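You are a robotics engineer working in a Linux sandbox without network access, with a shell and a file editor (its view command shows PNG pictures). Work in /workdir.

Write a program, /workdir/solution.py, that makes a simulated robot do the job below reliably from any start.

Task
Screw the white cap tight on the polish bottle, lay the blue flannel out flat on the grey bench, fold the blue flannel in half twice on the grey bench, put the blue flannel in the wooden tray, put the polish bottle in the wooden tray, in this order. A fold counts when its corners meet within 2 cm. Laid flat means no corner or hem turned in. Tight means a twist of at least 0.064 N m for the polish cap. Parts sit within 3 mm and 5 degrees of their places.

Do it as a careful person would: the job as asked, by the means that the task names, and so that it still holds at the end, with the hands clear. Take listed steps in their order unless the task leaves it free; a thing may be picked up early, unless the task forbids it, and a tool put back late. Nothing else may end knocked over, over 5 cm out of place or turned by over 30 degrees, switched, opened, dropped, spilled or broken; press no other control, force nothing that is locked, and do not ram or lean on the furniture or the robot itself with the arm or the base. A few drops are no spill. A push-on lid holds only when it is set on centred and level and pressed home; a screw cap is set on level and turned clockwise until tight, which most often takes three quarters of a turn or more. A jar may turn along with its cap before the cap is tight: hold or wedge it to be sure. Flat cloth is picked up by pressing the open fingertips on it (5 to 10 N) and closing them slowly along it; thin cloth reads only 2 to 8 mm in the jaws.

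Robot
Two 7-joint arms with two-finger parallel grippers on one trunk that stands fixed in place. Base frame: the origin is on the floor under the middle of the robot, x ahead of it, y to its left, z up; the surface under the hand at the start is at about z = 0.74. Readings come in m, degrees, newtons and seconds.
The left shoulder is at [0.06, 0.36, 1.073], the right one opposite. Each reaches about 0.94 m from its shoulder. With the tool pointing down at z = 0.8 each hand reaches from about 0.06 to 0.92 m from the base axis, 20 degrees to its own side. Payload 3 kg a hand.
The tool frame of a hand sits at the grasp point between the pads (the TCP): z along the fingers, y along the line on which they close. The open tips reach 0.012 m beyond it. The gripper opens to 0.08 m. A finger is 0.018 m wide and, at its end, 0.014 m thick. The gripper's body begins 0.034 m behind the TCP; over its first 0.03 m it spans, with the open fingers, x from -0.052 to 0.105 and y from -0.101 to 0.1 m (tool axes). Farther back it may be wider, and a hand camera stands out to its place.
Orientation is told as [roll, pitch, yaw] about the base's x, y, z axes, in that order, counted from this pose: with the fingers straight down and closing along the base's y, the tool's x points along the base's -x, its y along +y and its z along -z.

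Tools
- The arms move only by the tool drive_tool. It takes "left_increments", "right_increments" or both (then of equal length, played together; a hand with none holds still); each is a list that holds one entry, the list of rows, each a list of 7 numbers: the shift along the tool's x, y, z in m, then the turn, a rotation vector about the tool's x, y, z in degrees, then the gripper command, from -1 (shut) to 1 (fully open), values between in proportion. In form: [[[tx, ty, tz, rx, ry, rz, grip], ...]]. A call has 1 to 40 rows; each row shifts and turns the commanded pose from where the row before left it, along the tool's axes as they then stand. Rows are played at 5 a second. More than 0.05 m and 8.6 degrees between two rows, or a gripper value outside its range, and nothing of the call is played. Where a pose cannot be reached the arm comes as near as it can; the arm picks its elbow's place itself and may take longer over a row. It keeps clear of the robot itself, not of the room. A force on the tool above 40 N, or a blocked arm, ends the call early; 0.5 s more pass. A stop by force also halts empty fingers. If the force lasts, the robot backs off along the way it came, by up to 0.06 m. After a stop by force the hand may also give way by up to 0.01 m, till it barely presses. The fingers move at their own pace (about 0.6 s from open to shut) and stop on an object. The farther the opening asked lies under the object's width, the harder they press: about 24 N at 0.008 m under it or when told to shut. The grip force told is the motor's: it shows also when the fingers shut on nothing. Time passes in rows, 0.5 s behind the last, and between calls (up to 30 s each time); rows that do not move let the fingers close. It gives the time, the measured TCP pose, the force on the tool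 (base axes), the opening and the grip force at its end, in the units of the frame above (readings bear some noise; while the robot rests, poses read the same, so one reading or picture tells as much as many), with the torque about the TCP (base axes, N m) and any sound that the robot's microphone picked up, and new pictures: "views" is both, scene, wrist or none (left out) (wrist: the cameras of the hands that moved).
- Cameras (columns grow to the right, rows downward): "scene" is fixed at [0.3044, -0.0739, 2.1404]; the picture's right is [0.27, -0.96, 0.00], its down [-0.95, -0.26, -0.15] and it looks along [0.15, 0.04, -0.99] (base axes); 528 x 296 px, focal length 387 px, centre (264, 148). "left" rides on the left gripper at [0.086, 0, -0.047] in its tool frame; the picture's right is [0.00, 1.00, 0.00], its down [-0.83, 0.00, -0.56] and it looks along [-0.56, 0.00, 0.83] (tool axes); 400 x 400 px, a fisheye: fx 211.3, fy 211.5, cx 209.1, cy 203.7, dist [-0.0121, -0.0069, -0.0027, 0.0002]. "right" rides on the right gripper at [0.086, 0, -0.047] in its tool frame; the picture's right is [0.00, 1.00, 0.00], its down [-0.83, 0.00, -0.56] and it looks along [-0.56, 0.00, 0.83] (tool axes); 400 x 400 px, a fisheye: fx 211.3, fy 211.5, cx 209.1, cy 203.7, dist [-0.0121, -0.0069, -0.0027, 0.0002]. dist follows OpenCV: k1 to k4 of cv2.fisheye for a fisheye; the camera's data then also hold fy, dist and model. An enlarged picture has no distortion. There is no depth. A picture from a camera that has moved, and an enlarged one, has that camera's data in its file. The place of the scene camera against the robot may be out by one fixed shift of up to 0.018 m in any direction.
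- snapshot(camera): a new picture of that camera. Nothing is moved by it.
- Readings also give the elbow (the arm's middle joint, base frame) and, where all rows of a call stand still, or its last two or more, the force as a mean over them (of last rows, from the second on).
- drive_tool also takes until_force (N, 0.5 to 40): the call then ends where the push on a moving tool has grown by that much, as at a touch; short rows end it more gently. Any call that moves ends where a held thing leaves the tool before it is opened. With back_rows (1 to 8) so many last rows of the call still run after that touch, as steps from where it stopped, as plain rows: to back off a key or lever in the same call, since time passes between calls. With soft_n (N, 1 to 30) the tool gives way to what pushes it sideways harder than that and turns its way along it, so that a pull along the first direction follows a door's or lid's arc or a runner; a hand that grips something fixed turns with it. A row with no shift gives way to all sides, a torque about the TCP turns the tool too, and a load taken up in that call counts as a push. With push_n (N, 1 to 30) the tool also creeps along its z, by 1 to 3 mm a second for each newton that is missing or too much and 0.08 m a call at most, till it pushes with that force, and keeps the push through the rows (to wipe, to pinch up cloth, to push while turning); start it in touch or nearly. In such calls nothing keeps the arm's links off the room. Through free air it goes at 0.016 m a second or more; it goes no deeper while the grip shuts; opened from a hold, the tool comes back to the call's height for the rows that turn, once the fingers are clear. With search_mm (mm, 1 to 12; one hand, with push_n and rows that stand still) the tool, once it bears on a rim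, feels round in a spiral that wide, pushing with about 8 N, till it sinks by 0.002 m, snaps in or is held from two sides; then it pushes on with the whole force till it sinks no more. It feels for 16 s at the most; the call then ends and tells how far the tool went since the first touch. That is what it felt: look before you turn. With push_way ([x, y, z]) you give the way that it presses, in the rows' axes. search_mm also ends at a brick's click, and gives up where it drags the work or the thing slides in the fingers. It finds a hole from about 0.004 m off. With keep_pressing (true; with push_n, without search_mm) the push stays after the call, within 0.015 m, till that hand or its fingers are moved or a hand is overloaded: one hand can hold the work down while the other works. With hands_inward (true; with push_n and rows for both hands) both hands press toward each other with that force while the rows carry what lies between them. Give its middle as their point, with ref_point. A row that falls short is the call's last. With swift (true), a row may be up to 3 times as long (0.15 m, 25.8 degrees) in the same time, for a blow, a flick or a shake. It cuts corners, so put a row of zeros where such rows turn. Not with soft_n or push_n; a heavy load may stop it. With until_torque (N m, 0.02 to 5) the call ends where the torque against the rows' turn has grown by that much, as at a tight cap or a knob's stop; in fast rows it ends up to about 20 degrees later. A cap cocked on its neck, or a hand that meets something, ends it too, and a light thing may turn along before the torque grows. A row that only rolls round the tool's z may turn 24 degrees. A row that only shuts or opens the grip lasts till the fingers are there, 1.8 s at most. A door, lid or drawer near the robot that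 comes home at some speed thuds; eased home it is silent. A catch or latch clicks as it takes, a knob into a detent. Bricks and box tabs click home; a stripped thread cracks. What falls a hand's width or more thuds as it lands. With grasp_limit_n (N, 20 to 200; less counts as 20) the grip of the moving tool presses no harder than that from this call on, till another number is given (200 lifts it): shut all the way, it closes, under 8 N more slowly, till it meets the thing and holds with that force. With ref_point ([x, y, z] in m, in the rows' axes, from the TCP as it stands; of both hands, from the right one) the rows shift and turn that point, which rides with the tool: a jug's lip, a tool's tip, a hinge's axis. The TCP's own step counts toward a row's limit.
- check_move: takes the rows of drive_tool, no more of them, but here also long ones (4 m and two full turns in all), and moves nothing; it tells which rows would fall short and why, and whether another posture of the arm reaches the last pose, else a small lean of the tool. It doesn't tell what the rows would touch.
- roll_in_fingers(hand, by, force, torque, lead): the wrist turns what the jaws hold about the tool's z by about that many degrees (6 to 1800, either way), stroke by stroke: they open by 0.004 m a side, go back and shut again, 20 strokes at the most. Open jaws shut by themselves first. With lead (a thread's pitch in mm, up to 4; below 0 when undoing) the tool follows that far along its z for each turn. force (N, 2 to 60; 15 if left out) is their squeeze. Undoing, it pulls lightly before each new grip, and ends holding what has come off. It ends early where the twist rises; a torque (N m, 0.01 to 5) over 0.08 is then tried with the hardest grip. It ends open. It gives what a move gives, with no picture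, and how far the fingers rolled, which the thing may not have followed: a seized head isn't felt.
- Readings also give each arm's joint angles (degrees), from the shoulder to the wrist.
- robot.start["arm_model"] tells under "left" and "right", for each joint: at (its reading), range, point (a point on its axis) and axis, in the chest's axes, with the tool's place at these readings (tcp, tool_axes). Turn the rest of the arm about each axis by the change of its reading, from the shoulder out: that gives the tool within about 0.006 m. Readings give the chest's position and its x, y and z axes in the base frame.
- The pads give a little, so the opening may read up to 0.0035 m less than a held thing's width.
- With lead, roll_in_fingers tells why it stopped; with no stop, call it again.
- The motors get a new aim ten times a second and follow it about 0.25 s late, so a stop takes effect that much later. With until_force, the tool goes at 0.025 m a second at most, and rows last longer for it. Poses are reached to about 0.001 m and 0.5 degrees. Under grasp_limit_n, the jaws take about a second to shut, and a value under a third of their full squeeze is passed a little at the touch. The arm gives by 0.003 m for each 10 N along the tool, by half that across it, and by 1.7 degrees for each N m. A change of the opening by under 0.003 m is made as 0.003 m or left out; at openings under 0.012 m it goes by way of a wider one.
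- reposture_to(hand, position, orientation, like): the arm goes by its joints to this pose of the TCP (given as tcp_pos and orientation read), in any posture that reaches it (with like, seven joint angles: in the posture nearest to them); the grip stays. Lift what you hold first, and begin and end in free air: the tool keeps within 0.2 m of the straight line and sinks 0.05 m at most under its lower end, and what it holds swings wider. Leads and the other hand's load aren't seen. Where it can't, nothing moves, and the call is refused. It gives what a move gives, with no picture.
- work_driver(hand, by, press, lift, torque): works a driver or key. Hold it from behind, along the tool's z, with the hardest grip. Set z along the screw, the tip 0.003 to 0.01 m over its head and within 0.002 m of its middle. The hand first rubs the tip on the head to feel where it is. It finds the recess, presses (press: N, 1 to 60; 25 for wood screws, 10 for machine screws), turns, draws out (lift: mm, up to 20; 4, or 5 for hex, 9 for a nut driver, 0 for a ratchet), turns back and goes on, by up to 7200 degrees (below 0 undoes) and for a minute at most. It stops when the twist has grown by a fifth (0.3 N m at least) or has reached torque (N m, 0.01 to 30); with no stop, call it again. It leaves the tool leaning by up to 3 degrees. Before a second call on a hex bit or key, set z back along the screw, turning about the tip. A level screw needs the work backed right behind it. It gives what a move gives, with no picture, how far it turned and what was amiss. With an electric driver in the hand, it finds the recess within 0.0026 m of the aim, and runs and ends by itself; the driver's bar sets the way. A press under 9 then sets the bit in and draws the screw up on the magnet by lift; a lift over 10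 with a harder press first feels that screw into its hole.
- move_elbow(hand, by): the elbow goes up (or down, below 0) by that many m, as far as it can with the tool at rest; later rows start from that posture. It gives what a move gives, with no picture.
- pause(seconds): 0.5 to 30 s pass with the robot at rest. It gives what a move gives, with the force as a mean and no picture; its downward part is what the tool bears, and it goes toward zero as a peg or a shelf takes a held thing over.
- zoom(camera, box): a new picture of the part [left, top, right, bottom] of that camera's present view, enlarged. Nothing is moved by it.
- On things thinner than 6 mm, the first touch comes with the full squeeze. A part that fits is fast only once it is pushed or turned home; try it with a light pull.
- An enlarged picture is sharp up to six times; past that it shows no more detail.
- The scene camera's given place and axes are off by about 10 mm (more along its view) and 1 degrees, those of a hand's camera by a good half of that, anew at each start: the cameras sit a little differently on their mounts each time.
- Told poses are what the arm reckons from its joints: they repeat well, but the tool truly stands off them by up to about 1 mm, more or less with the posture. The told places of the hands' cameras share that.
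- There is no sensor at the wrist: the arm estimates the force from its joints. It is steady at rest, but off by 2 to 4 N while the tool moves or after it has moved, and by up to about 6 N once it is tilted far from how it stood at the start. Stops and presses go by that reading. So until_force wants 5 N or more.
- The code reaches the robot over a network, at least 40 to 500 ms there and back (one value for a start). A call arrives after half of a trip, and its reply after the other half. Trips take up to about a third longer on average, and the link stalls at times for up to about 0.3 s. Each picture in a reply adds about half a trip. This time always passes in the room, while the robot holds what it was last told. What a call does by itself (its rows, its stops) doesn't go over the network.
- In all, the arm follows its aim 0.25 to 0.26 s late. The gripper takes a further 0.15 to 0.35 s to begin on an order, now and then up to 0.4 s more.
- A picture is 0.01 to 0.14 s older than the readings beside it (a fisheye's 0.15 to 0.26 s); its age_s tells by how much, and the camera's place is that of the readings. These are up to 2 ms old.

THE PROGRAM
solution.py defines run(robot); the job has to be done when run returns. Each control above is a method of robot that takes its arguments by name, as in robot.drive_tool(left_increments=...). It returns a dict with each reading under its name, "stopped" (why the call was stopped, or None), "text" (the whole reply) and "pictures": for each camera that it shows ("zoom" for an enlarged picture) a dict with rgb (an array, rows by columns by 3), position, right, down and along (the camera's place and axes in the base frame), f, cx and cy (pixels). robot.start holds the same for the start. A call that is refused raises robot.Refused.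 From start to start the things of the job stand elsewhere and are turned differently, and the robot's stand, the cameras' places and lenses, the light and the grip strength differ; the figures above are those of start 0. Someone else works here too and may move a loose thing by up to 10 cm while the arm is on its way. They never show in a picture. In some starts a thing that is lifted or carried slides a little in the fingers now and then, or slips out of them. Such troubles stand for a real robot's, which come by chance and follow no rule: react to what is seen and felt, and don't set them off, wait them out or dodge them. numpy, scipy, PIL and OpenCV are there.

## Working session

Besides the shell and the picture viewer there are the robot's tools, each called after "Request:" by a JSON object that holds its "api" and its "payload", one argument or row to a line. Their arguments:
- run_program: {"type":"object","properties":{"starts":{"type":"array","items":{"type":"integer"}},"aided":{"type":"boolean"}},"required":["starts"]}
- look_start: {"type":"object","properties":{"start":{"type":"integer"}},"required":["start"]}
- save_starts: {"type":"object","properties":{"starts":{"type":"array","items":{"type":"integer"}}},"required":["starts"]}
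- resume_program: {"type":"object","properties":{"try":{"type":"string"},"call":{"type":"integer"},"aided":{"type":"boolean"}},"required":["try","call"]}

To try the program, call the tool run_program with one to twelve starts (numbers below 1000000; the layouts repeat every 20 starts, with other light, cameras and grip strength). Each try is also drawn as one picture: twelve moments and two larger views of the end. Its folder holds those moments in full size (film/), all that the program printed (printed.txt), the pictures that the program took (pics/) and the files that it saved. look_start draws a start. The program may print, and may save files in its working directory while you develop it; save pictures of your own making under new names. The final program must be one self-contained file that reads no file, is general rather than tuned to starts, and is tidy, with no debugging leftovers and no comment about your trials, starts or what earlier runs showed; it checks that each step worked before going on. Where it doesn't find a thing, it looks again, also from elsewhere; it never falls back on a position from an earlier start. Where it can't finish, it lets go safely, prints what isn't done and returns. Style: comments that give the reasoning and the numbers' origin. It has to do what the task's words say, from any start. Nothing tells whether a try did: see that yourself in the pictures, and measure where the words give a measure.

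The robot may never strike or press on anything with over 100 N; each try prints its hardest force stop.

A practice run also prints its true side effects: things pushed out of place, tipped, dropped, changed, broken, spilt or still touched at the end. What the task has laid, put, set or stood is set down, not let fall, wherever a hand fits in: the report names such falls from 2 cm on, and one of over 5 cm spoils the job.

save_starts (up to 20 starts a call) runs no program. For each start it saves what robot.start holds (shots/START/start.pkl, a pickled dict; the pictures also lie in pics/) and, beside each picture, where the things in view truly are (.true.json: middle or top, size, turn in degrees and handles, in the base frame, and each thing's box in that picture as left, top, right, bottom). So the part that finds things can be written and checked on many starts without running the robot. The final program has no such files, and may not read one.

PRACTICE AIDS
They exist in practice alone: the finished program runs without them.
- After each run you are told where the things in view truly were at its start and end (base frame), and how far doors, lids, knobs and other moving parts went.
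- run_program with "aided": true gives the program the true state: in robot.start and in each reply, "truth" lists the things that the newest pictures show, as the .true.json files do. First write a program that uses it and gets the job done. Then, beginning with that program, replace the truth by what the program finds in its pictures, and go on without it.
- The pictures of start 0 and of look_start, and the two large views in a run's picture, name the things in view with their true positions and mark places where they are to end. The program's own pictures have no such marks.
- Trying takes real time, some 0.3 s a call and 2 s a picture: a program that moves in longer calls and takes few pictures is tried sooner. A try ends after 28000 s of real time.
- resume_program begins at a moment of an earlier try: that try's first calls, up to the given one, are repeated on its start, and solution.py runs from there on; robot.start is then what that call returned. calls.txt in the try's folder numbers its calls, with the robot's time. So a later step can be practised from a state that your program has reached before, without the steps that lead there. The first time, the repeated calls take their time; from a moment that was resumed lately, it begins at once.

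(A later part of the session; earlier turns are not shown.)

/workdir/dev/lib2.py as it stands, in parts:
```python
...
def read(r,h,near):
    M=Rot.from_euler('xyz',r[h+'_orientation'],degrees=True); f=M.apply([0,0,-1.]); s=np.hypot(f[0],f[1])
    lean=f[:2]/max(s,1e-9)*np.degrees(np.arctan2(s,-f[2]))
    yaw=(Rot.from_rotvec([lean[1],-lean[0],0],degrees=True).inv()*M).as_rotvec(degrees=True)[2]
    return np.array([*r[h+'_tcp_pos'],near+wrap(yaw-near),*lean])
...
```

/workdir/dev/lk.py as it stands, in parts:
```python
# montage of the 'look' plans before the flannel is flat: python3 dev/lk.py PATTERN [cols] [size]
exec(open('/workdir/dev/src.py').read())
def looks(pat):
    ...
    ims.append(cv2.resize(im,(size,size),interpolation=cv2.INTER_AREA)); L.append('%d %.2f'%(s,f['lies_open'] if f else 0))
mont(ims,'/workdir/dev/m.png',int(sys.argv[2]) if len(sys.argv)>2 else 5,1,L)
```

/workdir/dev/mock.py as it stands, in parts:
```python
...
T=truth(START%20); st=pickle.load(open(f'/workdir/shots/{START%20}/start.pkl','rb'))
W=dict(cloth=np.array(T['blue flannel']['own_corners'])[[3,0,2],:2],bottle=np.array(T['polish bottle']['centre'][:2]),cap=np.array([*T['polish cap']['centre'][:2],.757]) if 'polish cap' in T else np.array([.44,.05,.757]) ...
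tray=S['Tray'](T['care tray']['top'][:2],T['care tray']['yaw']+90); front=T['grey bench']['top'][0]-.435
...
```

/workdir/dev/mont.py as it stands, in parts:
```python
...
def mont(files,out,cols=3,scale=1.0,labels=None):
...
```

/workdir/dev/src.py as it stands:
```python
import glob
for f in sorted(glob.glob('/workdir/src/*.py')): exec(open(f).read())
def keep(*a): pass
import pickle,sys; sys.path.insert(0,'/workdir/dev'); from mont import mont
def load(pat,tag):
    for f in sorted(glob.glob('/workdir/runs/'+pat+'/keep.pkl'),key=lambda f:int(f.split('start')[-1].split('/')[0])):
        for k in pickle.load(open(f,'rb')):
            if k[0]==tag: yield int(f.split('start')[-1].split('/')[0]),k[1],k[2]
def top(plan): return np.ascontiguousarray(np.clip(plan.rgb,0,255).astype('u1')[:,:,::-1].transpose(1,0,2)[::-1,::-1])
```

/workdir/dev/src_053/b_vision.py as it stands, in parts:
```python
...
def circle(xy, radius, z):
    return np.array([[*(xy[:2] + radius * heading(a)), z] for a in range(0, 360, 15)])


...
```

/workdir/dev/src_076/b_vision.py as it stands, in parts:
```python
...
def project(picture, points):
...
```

```bash
cd /workdir; python3 dev/st.py '080*' 'wiped|dabbed|fold_once|fold_again|slid|scoop|down|tray' 'trouble|lean|transfer' | cut -c1-150 | grep -v "cap is not where\|bottle is not where"
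```

```text
== 080_start1005
 fold_once 0.51 top8 z5,3,1,1 0-3 (-6,8) 1-2 (2,6) w29.4
  # lean {'right': 21, 'left': 0}
 wiped   0.26 top17 z3,15,17,1 (7,6) (-2,2) (-7,6) at (626,1) MAX 19 w80.0 w80.0
 dabbed  0.26 top17 z4,17,16,1 (7,6) (-4,3) (-6,6) at (626,1) MAX 17 w0.0
 fold_again 0.26 top17 z4,17,16,1 (7,6) (-4,3) (-6,6) at (626,1) MAX 17 w80.0
 slid    0.26 top17 z4,17,15,1 (-8,-5) (4,-2) (7,-6) at (503,-205) MAX 18 w80.0
  # transfer right [-0.0, -0.099]
 scoop   0.25 top17 z4,17,15,1 (-7,-6) (5,-3) (7,-7) at (503,-228) MAX 17 w0.0
  # trouble not all plies are in the jaws
 tray    0.25 top17 z4,17,15,1 (-7,-6) (5,-3) (7,-7) at (503,-228) MAX 17 w39.8
 slid    0.25 top17 z3,17,15,1 (-8,-5) (4,-3) (7,-6) at (503,-210) MAX 19 w79.8
  # transfer right [-0.0, -0.001]
 scoop   0.23 top44 z4,18,16,1 (-7,-5) (4,-2) (7,-6) at (503,-200) MAX 18 w8.8
 down    0.23 top47 z13,24,22,6 (-8,3) (3,6) (5,2) at (501,57) MAX 19 w8.3
 tray    0.26 top24 z13,24,22,6 (-8,3) (3,6) (5,2) at (501,57) MAX 19 w0.0
== 080_start1006
  # trouble stopped in row 2 (left hand): the force on the tool passed its limit at 40 N (the readings are from after the stop); the commanded pose is
  # trouble stopped in row 2 (left hand): the force on the tool passed its limit at 40 N (the readings are from after the stop); the commanded pose is
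  # trouble stopped in row 2 (left hand): the force on the tool passed its limit at 40 N (the readings are from after the stop); the commanded pose is
  220 hang_and_lay:982 t456+2.0(8) l[0.25, -0.234, 1.071][12, -6, 134] w (row 3: the arm would meet the other arm; short by 0.022 m and 5.0 degrees)
  # trouble a pose was out of reach
  246 hang_and_lay:982 t513+1.8(7) l[0.25, -0.248, 1.054][16, -15, 133]  (row 6: the arm would meet the other arm; short by 0.007 m and 0.0 degrees)
  # trouble a pose was out of reach
  265 carry:1093 t568+7.1(32) l[0.245, -0.243, 0.967][0, 0, -90] w2.4 F[ (row 25: the arm would meet the other arm; short by 0.005 m and 0.0 degrees)
  # trouble a pose was out of reach
 fold_once 0.5 top24 z5,1,5,2 0-3 (-5,-32) 1-2 (13,-7) w40.3
  # lean {'left': 14, 'right': 0}
 wiped   0.25 top31 z1,21,31,3 (26,-14) (-16,26) (7,-10) at (671,-425) MAX 61 w79.4 w80.1
 dabbed  0.26 top31 z1,8,31,3 (26,-13) (-41,13) (14,-9) at (672,-425) MAX 72 w0.0
 fold_again 0.26 top31 z1,8,31,3 (26,-13) (-41,13) (14,-9) at (672,-425) MAX 72 w0.0
 slid    0.26 top31 z1,8,31,3 (30,-1) (-43,-10) (12,-3) at (559,-409) MAX 73 w80.1
  # transfer right [0.013, -0.099]
 scoop   0.25 top36 z1,10,31,3 (29,0) (-54,19) (16,0) at (563,-415) MAX 85 w2.4
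  # trouble not all plies are in the jaws
 tray    0.26 top35 z1,8,30,3 (30,-1) (-59,-8) (19,1) at (563,-414) MAX 89 w39.9
 slid    0.26 top35 z1,8,30,3 (30,-1) (-59,-8) (19,1) at (563,-414) MAX 89
  # transfer right [0.018, -0.1]
 scoop   0.26 top40 z1,15,31,3 (30,1) (-74,23) (19,2) at (569,-428) MAX 107 w2.1
  # trouble not all plies are in the jaws
 tray    0.25 top35 z1,9,30,3 (29,1) (-67,-3) (20,3) at (569,-426) MAX 96 w40.3
 slid    0.26 top33 z1,8,30,3 (29,-1) (-68,0) (21,1) at (558,-407) MAX 97 w80.1
  # transfer right [0.014, -0.099]
 scoop   0.25 top36 z1,8,30,3 (29,0) (-78,21) (21,1) at (563,-426) MAX 109 w2.1
  # trouble not all plies are in the jaws
 tray    0.26 top32 z1,9,29,3 (29,-1) (-67,0) (22,2) at (560,-420) MAX 96 w40.3
 slid    0.26 top32 z1,9,29,3 (29,-1) (-67,0) (22,2) at (560,-420) MAX 96
  # transfer right [0.015, -0.1]
 scoop   0.25 top34 z1,14,30,3 (29,-1) (-74,11) (22,1) at (564,-438) MAX 104 w1.8
  # trouble not all plies are in the jaws
 tray    0.25 top32 z1,8,30,3 (29,-1) (-70,3) (21,1) at (564,-438) MAX 99 w40.6
  FAILED the flannel does not lie in the tray
== 080_start1007
  # trouble the flannel is not in both hands
  216 take:821 t474+5.0(19) l[0.553, -0.097, 0.949][0, 0, -137] w33.8 F[ (row 20: the arm would meet the other arm; short by 0.004 m and 1.0 degrees)
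  # trouble a pose was out of reach
  308 hang_and_lay:963 t668+4.7(12) l[0.293, -0.19, 1.126][8, 8, 139] w2 (row 20: the arm would meet the other arm; short by 0.007 m and 3.0 degrees)
  # trouble a pose was out of reach
 fold_once 0.51 top14 z1,1,7,5 0-3 (-3,-7) 1-2 (5,-2) w30.4
  # lean {'left': 14, 'right': 0}
 wiped   0.26 top20 z1,20,6,5 (8,-2) (-19,8) (6,-1) at (638,-365) MAX 34 w80.0 w80.0
 dabbed  0.26 top18 z1,18,10,7 (7,-1) (-20,8) (6,0) at (639,-366) MAX 33 w0.0
 fold_again 0.26 top18 z1,18,10,7 (7,-1) (-20,8) (6,0) at (639,-366) MAX 33 w0.0
  380 slide:1160 t885+0.8(5) r[0.846, -0.213, 0.756][0, 0, 37] w79.8 F[- (row 1: the arm is stretched; short by 0.006 m and 0.0 degrees)
 slid    0.26 top21 z1,18,9,7 (7,5) (-19,-7) (5,5) at (960,-244) MAX 33 w80.0
  # transfer left [0.0, -0.0]
  386 press:787 t902+1.4(2) l[0.796, -0.148, 0.807][-34, -9, 40] w48.1 F (row 3: the arm is stretched; short by 0.004 m and 6.0 degrees)
  # trouble a pose was out of reach
 tray    0.26 top21 z1,18,9,7 (7,5) (-19,-7) (5,5) at (960,-244) MAX 33 w80.0
  395 slide:1160 t923+1.4(7) r[0.855, -0.21, 0.757][-1, -3, 37] w80.0 F[ (row 2: the arm is stretched; short by 0.001 m and 0.0 degrees)
 slid    0.26 top21 z1,18,9,7 (7,4) (-20,-7) (5,4) at (964,-247) MAX 33 w80.0
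  400 draw_in:1309 t939+5.9(8) l[0.807, -0.147, 0.917][-31, -9, 38] w54. (row 22: the arm is stretched; short by 0.015 m and 4.0 degrees)
  # trouble a pose was out of reach
 tray    0.26 top21 z1,18,9,7 (7,4) (-20,-7) (5,4) at (964,-247) MAX 33 w80.0
  409 slide:1160 t960+1.1(6) r[0.858, -0.21, 0.758][-1, -4, 35] w80.0 F[ (row 2: the arm is stretched; short by 0.002 m and 0.0 degrees)
 slid    0.26 top21 z1,18,9,7 (7,4) (-20,-5) (5,4) at (967,-251) MAX 33 w80.0
  414 draw_in:1309 t974+5.5(8) l[0.815, -0.148, 0.918][-34, -12, 37] w60 (row 22: the arm is stretched; short by 0.011 m and 4.0 degrees)
  # trouble a pose was out of reach
 tray    0.26 top21 z1,18,9,7 (7,4) (-20,-5) (5,4) at (967,-251) MAX 33 w80.0
  423 slide:1160 t994+1.0(5) r[0.864, -0.209, 0.758][-2, -6, 34] w79.8 F (row 2: the arm is stretched; short by 0.002 m and 0.0 degrees)
 slid    0.26 top21 z1,18,9,7 (7,4) (-20,-5) (6,4) at (969,-255) MAX 33 w80.0
  428 draw_in:1309 t1009+6.2(8) l[0.822, -0.148, 0.919][-37, -14, 36] w6 (row 22: the arm is stretched; short by 0.011 m and 4.0 degrees)
  # trouble a pose was out of reach
 tray    0.26 top21 z1,18,9,7 (7,4) (-20,-5) (6,4) at (969,-255) MAX 33 w80.0
  FAILED the flannel does not lie in the tray
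== 080_start1011
  # trouble stopped in row 2 (right hand): the force on the tool passed its limit at 40 N (the readings are from after the stop); the commanded pose i
  # trouble stopped in row 2 (right hand): the force on the tool passed its limit at 40 N (the readings are from after the stop); the commanded pose i
  # trouble stopped in row 2 (right hand): the force on the tool passed its limit at 40 N (the readings are from after the stop); the commanded pose i
  # trouble stopped in row 2 (right hand): the force on the tool passed its limit at 40 N (the readings are from after the stop); the commanded pose i
  # trouble stopped in row 2 (right hand): the force on the tool passed its limit at 40 N (the readings are from after the stop); the commanded pose i
 fold_once 0.52 top10 z9,4,1,1 0-3 (-2,-4) 1-2 (1,-3) w30.0
  # lean {'right': 21, 'left': 0}
 wiped   0.27 top25 z15,3,1,20 (30,-14) (22,-5) (26,-11) at (777,-117) MAX 34 w79.6 w80.0
 dabbed  0.27 top25 z15,3,1,19 (30,-14) (22,-5) (26,-11) at (777,-117) MAX 33 w0.0
 fold_again 0.27 top25 z15,3,1,19 (30,-14) (22,-5) (26,-11) at (777,-117) MAX 33 w80.0
 slid    0.26 top25 z15,3,1,19 (-31,-9) (-20,-12) (-27,-10) at (728,-262) MAX 33 w80.0
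  # transfer left [0.0, -0.001]
 scoop   0.26 top26 z15,3,1,19 (-32,-10) (-20,-12) (-27,-10) at (728,-263) MAX 33 w1.8
  # trouble not all plies are in the jaws
 tray    0.26 top25 z15,3,1,19 (-32,-10) (-20,-12) (-27,-10) at (728,-263) MAX 33 w80.0
 slid    0.26 top25 z15,3,1,19 (-32,-10) (-20,-12) (-27,-10) at (728,-263) MAX 33
  # transfer right [0.0, -0.002]
 scoop   0.24 top48 z15,3,1,19 (-32,-10) (-20,-13) (-27,-11) at (729,-255) MAX 34 w10.8
 down    0.24 top48 z15,9,6,24 (-33,-10) (-19,-14) (-24,-15) at (680,0) MAX 35 w10.8
 tray    0.27 top30 z15,8,6,24 (-34,-10) (-20,-14) (-25,-15) at (681,0) MAX 36 w39.4
  # trouble stopped in row 6 (left hand): the held thing left the tool; the commanded pose is now the measured one
== 080_start1012
 fold_once 0.5 top8 z2,6,1,1 0-3 (-1,6) 1-2 (-1,4) w29.7
  # lean {'right': 21, 'left': 0}
 wiped   0.26 top23 z3,5,14,1 (5,0) (1,-4) (-9,11) at (809,-234) MAX 20 w78.9 w79.5
 dabbed  0.27 top23 z3,5,13,1 (5,0) (1,-4) (-9,12) at (810,-227) MAX 20 w0.0
 fold_again 0.27 top23 z3,5,13,1 (5,0) (1,-4) (-9,12) at (810,-227) MAX 20 w79.5
 slid    0.26 top23 z3,5,14,1 (-3,-3) (-3,4) (15,-1) at (643,-356) MAX 21 w79.5
  # transfer right [0.008, -0.099]
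 scoop   0.27 top23 z3,5,13,1 (-3,-3) (-3,3) (15,-2) at (646,-378) MAX 20 w0.0
  # trouble not all plies are in the jaws
 tray    0.27 top23 z3,5,13,1 (-3,-3) (-3,3) (15,-2) at (646,-378) MAX 20 w40.5
 slid    0.26 top23 z3,5,14,1 (-4,-3) (-3,4) (14,-1) at (644,-358) MAX 21 w80.1
  # transfer right [0.007, -0.099]
 scoop   0.26 top23 z3,5,13,1 (-4,-3) (-4,3) (14,-3) at (646,-382) MAX 20 w0.0
  # trouble not all plies are in the jaws
 tray    0.27 top23 z3,5,13,1 (-4,-3) (-4,4) (14,-2) at (646,-383) MAX 20 w40.2
 slid    0.27 top23 z3,5,14,1 (-4,-3) (-4,3) (14,-2) at (644,-359) MAX 21 w80.1
  # transfer right [0.007, -0.099]
 scoop   0.26 top23 z3,5,13,1 (-4,-3) (-3,3) (14,-2) at (646,-388) MAX 20 w0.0
  # trouble not all plies are in the jaws
 tray    0.27 top23 z3,5,13,1 (-4,-3) (-3,3) (14,-3) at (646,-388) MAX 20 w40.5
 slid    0.26 top23 z3,5,14,1 (-4,-3) (-3,3) (14,-2) at (643,-357) MAX 21 w80.1
  # transfer right [0.007, -0.099]
 scoop   0.27 top23 z3,5,13,1 (-4,-3) (-4,4) (14,-2) at (646,-385) MAX 20 w0.0
  # trouble not all plies are in the jaws
 tray    0.26 top23 z3,5,14,1 (-4,-3) (-3,4) (14,-2) at (646,-383) MAX 21 w40.2
  FAILED the flannel does not lie in the tray
== 080_start1013
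  # trouble stopped in row 2 (right hand): the force on the tool passed its limit at 40 N (the readings are from after the stop); the commanded pose i
  # trouble stopped in row 2 (right hand): the force on the tool passed its limit at 40 N (the readings are from after the stop); the commanded pose i
  # trouble stopped in row 2 (right hand): the force on the tool passed its limit at 40 N (the readings are from after the stop); the commanded pose i
  # trouble stopped in row 2 (right hand): the force on the tool passed its limit at 40 N (the readings are from after the stop); the commanded pose i
  # trouble a corner of the flannel cannot be pinched
  # trouble stopped in row 2 (right hand): the force on the tool passed its limit at 40 N (the readings are from after the stop); the commanded pose i
 fold_once 0.5 top12 z1,1,6,5 0-3 (0,-8) 1-2 (3,-6) w30.4
  # lean {'left': 14, 'right': 0}
 wiped   0.26 top19 z1,18,14,5 (5,-2) (-21,16) (3,-1) at (719,-293) MAX 35 w80.1 w80.1
 dabbed  0.26 top19 z1,17,13,4 (6,-2) (-21,16) (4,-2) at (719,-293) MAX 36 w0.0
 fold_again 0.26 top19 z1,17,13,4 (6,-2) (-21,16) (4,-2) at (719,-293) MAX 36 w0.0
 slid    0.26 top19 z1,17,13,4 (6,-2) (-21,16) (4,-2) at (719,-293) MAX 36 w80.1
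  # transfer right [0.0, 0.0]
 scoop   0.24 top43 z1,17,12,4 (5,-3) (-20,17) (4,-2) at (723,-281) MAX 35 w8.2
 down    0.24 top46 z6,22,17,10 (6,-1) (-27,7) (3,1) at (755,-28) MAX 37 w8.0
 tray    0.25 top33 z6,22,17,10 (6,-1) (-28,7) (3,1) at (755,-28) MAX 38 w80.1
  # trouble stopped in row 5 (left hand): the held thing left the tool; the commanded pose is now the measured one
  # trouble stopped in row 7 (left hand): the held thing left the tool; the commanded pose is now the measured one
== 080_start1014
  # trouble stopped in row 4 (right hand): the held thing left the tool; the commanded pose is now the measured one
 fold_once 0.5 top6 z2,4,1,1 0-3 (-1,6) 1-2 (2,8) w30.0
  # lean {'right': 21, 'left': 0}
 wiped   0.27 top21 z3,12,12,1 (4,4) (-3,13) (-8,9) at (633,-113) MAX 17 w79.5 w79.6
 dabbed  0.27 top21 z3,11,13,1 (4,4) (-2,13) (-8,10) at (633,-113) MAX 17 w0.0
 fold_again 0.27 top21 z3,11,13,1 (4,4) (-2,13) (-8,10) at (633,-113) MAX 17 w79.6
 slid    0.27 top21 z3,11,13,1 (-3,-3) (4,-12) (9,-8) at (484,-327) MAX 17 w79.6
  # transfer right [0.019, -0.099]
 scoop   0.27 top21 z3,11,13,1 (-4,-4) (3,-13) (9,-10) at (488,-349) MAX 18 w0.0
  # trouble not all plies are in the jaws
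 tray    0.27 top21 z3,11,13,1 (-4,-4) (3,-13) (9,-10) at (488,-349) MAX 18 w40.0
 slid    0.27 top21 z3,11,13,1 (-3,-3) (3,-12) (9,-9) at (476,-322) MAX 17 w80.0
  # transfer right [0.014, -0.1]
 scoop   0.27 top21 z3,11,13,1 (-3,-3) (3,-12) (9,-10) at (479,-347) MAX 18 w0.0
  # trouble not all plies are in the jaws
 tray    0.27 top21 z3,11,13,1 (-3,-3) (3,-12) (9,-10) at (479,-347) MAX 18 w40.4
 slid    0.27 top21 z3,11,13,1 (-3,-4) (3,-13) (9,-10) at (476,-323) MAX 18 w80.0
  # transfer right [0.013, -0.1]
 scoop   0.27 top21 z3,11,13,1 (-4,-3) (3,-12) (9,-10) at (480,-352) MAX 18 w0.0
  # trouble not all plies are in the jaws
 tray    0.27 top21 z3,11,13,1 (-4,-3) (3,-12) (9,-10) at (480,-352) MAX 18 w39.9
 slid    0.27 top21 z3,11,13,1 (-4,-3) (3,-12) (9,-10) at (474,-322) MAX 18 w80.0
  # transfer right [0.014, -0.1]
 scoop   0.27 top21 z3,11,13,1 (-3,-3) (3,-12) (9,-10) at (477,-351) MAX 18 w0.0
  # trouble not all plies are in the jaws
 tray    0.27 top21 z3,11,13,1 (-3,-3) (3,-12) (9,-10) at (477,-351) MAX 18 w39.8
  FAILED the flannel does not lie in the tray
== 080_start1015
 fold_once 0.52 top15 z1,1,7,7 0-3 (-3,-8) 1-2 (2,-3) w30.4
  # lean {'right': 21, 'left': 0}
 wiped   0.26 top16 z14,1,3,5 (-5,1) (-1,-3) (0,-1) at (629,-23) MAX 14 w80.0 w79.6
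 dabbed  0.26 top17 z17,1,4,6 (-9,4) (-1,-1) (0,2) at (629,-25) MAX 18 w0.0
 fold_again 0.26 top17 z17,1,4,6 (-9,4) (-1,-1) (0,2) at (629,-25) MAX 18 w79.6
 slid    0.26 top17 z17,1,5,6 (8,-6) (0,1) (-1,-1) at (442,-208) MAX 19 w79.6
  # transfer right [-0.011, -0.099]
 scoop   0.26 top17 z17,1,5,6 (8,-6) (0,2) (-1,-1) at (439,-231) MAX 19 w0.0
  # trouble not all plies are in the jaws
 tray    0.26 top17 z17,1,5,6 (8,-6) (0,2) (-1,-1) at (439,-231) MAX 19 w40.4
 slid    0.26 top17 z17,1,5,6 (9,-6) (1,1) (0,-2) at (444,-207) MAX 19 w80.0
  # transfer right [-0.01, -0.099]
 scoop   0.26 top17 z17,1,5,6 (8,-6) (0,2) (-1,-1) at (441,-233) MAX 19 w0.0
  # trouble not all plies are in the jaws
 tray    0.26 top17 z17,1,5,6 (8,-6) (0,2) (-1,-1) at (441,-233) MAX 19 w39.8
 slid    0.26 top17 z17,1,5,6 (8,-6) (1,1) (-1,-2) at (443,-207) MAX 18 w79.8
  # transfer right [-0.011, -0.099]
 scoop   0.26 top17 z17,1,4,6 (9,-6) (1,2) (0,-1) at (440,-237) MAX 19 w0.0
  # trouble not all plies are in the jaws
 tray    0.26 top17 z17,1,4,6 (9,-6) (1,2) (0,-1) at (440,-237) MAX 19 w40.2
 slid    0.26 top17 z17,1,5,6 (8,-6) (0,1) (-1,-2) at (442,-207) MAX 19 w80.0
  # transfer right [-0.011, -0.099]
 scoop   0.26 top17 z17,1,5,6 (9,-6) (1,1) (0,-1) at (437,-236) MAX 19 w0.0
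  # trouble not all plies are in the jaws
 tray    0.26 top17 z17,1,5,6 (9,-6) (1,1) (0,-1) at (437,-236) MAX 19 w39.8
  FAILED the flannel does not lie in the tray
== 080_start1016
  # trouble the flannel lies out of the left hand's reach
 fold_once 0.99 top9 z9,1,4,1 sides 303 396 309 392 w80.0
  # trouble the flannel lies out of the left hand's reach
 fold_once 0.99 top9 z9,1,4,1 sides 303 396 309 392 w80.0
  # trouble the flannel lies out of the left hand's reach
 fold_once 0.99 top9 z9,1,4,1 sides 303 396 309 392 w80.0
  # trouble a fold of the flannel has not come out even
  # trouble the flannel lies out of the left hand's reach
 fold_once 0.99 top9 z9,1,4,1 sides 303 396 309 392 w80.0
  # trouble the flannel lies out of the left hand's reach
 fold_once 0.99 top9 z9,1,4,1 sides 303 396 309 392 w80.0
  # trouble the flannel lies out of the left hand's reach
 fold_once 0.99 top9 z9,1,4,1 sides 303 396 309 392 w80.0
  # trouble a fold of the flannel has not come out even
  # trouble the flannel lies out of the left hand's reach
 fold_once 0.99 top9 z9,1,4,1 sides 303 396 309 392 w80.0
  # trouble the flannel lies out of the left hand's reach
 fold_once 0.99 top9 z9,1,4,1 sides 303 396 309 392 w80.0
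  # trouble the flannel lies out of the left hand's reach
 fold_once 0.99 top9 z9,1,4,1 sides 303 396 309 392 w80.0
  # trouble a fold of the flannel has not come out even
  FAILED the flannel's folds do not come out even
== 080_start1017
 fold_once 0.5 top5 z2,4,1,1 0-3 (-2,6) 1-2 (0,4) w29.9
  # lean {'right': 21, 'left': 0}
 wiped   0.26 top17 z2,4,15,1 (6,1) (3,-5) (-6,2) at (681,-189) MAX 17 w79.9 w79.9
 dabbed  0.26 top16 z2,4,16,1 (6,1) (2,-5) (-6,1) at (681,-189) MAX 18 w0.0
 fold_again 0.26 top16 z2,4,16,1 (6,1) (2,-5) (-6,1) at (681,-189) MAX 18 w79.9
 slid    0.27 top17 z3,4,15,1 (-5,-2) (-3,4) (6,1) at (497,-385) MAX 16 w79.9
  # transfer right [0.0, -0.0]
 scoop   0.24 top40 z2,4,15,1 (-6,-2) (-4,5) (5,2) at (499,-373) MAX 17 w7.5
 down    0.24 top43 z9,10,21,12 (-14,23) (-13,29) (-4,26) at (505,-135) MAX 31 w7.1
 tray    0.27 top28 z9,10,21,12 (-14,24) (-13,29) (-4,26) at (505,-135) MAX 31 w20.4
  # trouble stopped in row 4 (left hand): the held thing left the tool; the commanded pose is now the measured one
== 080_start1018
 fold_once 0.51 top17 z17,5,1,11 0-3 (-2,9) 1-2 (0,8) w30.4
  # lean {'right': 21, 'left': 0}
 wiped   0.27 top20 z8,10,20,2 (6,0) (-1,-11) (-10,0) at (721,-143) MAX 20 w80.0 w79.6
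 dabbed  0.26 top20 z8,9,20,2 (6,-1) (-1,-11) (-9,-1) at (721,-142) MAX 20 w0.0
 fold_again 0.26 top20 z8,9,20,2 (6,-1) (-1,-11) (-9,-1) at (721,-142) MAX 20 w79.6
 slid    0.27 top20 z8,9,20,1 (-5,-2) (-2,11) (9,4) at (588,-331) MAX 21 w79.6
  # transfer right [0.001, -0.1]
 scoop   0.27 top20 z7,8,20,1 (-6,-1) (-3,12) (8,5) at (591,-356) MAX 21 w0.0
  # trouble not all plies are in the jaws
 tray    0.27 top20 z7,8,20,1 (-6,-1) (-3,12) (8,5) at (591,-356) MAX 21 w40.4
 slid    0.27 top20 z7,8,20,1 (-6,-1) (-3,12) (8,5) at (587,-331) MAX 21 w80.0
  # transfer right [-0.0, -0.001]
 scoop   0.25 top53 z8,9,22,2 (-6,-1) (-3,12) (5,14) at (585,-328) MAX 24 w2.2
  # trouble not all plies are in the jaws
 tray    0.27 top22 z7,8,22,2 (-7,-1) (-4,12) (4,15) at (586,-329) MAX 25 w40.4
 slid    0.27 top22 z7,8,22,2 (-7,-1) (-4,12) (4,15) at (586,-329) MAX 25
  # transfer right [-0.0, -0.001]
 scoop   0.22 top63 z8,8,19,2 (-6,0) (-5,13) (-4,28) at (578,-314) MAX 33 w3.7
  # trouble not all plies are in the jaws
 tray    0.25 top30 z7,8,19,2 (-6,0) (-4,13) (1,19) at (574,-331) MAX 25 w40.2
 slid    0.25 top30 z7,8,19,2 (-6,0) (-4,13) (1,19) at (574,-331) MAX 25
  # transfer right [0.0, 0.0]
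 scoop   0.22 top65 z8,8,19,2 (-7,0) (-4,13) (1,24) at (562,-312) MAX 29 w3.7
  # trouble not all plies are in the jaws
 tray    0.25 top35 z7,8,18,2 (-7,0) (-4,14) (3,19) at (558,-326) MAX 25 w39.8
  FAILED the flannel does not lie in the tray
== 080_start1019
 fold_once 0.5 top8 z2,3,1,1 0-3 (-3,3) 1-2 (1,5) w30.4
  # lean {'left': 14, 'right': 0}
 wiped   0.27 top30 z18,3,1,17 (18,-9) (21,-6) (27,-7) at (653,-382) MAX 32 w80.0 w79.6
 dabbed  0.27 top30 z19,3,1,17 (18,-8) (22,-6) (28,-8) at (652,-382) MAX 33 w0.0
 fold_again 0.27 top30 z19,3,1,17 (18,-8) (22,-6) (28,-8) at (652,-382) MAX 33 w0.0
 slid    0.26 top30 z19,3,1,17 (20,1) (23,4) (29,6) at (607,-380) MAX 33 w80.0
  # transfer right [-0.001, -0.099]
 scoop   0.26 top30 z19,3,1,17 (19,1) (23,4) (29,6) at (608,-403) MAX 33 w0.0
  # trouble not all plies are in the jaws
 tray    0.26 top30 z19,3,1,17 (19,1) (23,4) (29,6) at (608,-403) MAX 33 w40.6
 slid    0.27 top30 z19,3,1,17 (20,0) (23,4) (29,5) at (604,-381) MAX 33 w79.6
  # transfer right [-0.001, -0.1]
 scoop   0.27 top30 z19,3,1,17 (20,1) (23,4) (29,6) at (605,-408) MAX 33 w0.0
  # trouble not all plies are in the jaws
 tray    0.27 top30 z19,3,1,17 (20,1) (23,4) (29,6) at (605,-408) MAX 33 w39.8
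 slid    0.27 top30 z19,3,1,17 (20,1) (23,4) (29,6) at (603,-381) MAX 33 w79.6
  # transfer right [-0.002, -0.099]
 scoop   0.27 top30 z19,3,1,17 (19,1) (22,4) (29,6) at (603,-410) MAX 33 w0.0
  # trouble not all plies are in the jaws
 tray    0.27 top30 z19,3,1,17 (19,1) (22,4) (29,6) at (603,-410) MAX 33 w39.8
 slid    0.27 top30 z19,3,1,17 (20,1) (23,4) (29,6) at (603,-381) MAX 33 w79.6
  # transfer right [-0.001, -0.1]
 scoop   0.27 top30 z19,3,1,17 (19,0) (22,4) (29,5) at (604,-410) MAX 33 w0.0
  # trouble not all plies are in the jaws
 tray    0.27 top30 z19,3,1,17 (19,0) (22,4) (28,6) at (604,-409) MAX 32 w39.8
  FAILED the flannel does not lie in the tray
```

```bash
cd /workdir; cat > dev/fr.py <<'EOF'
exec(open('/workdir/dev/src.py').read())
ims=[];L=[]
for s,(pic,white,tg,ahead,out),T in load(sys.argv[1],'free'):
    im=np.ascontiguousarray(pic['rgb'][:,:,::-1]); im=np.clip(im*1.25,0,255).astype('u1')
    C=np.array(T['blue flannel']['own_corners'])
    for i,p in enumerate(project(pic,C)): cv2.circle(im,tuple(p.astype(int).tolist()),4,(0,0,255),1); cv2.putText(im,str(i),tuple((p+5).astype(int).tolist()),0,0.6,(0,0,255),1)
    ims.append(cv2.resize(im,(320,320),interpolation=cv2.INTER_AREA)); L.append(str(s))
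mont(ims,'/workdir/dev/m.png',6,1,L)
EOF
python3 dev/fr.py '080*'
```

```text
(no output)
```

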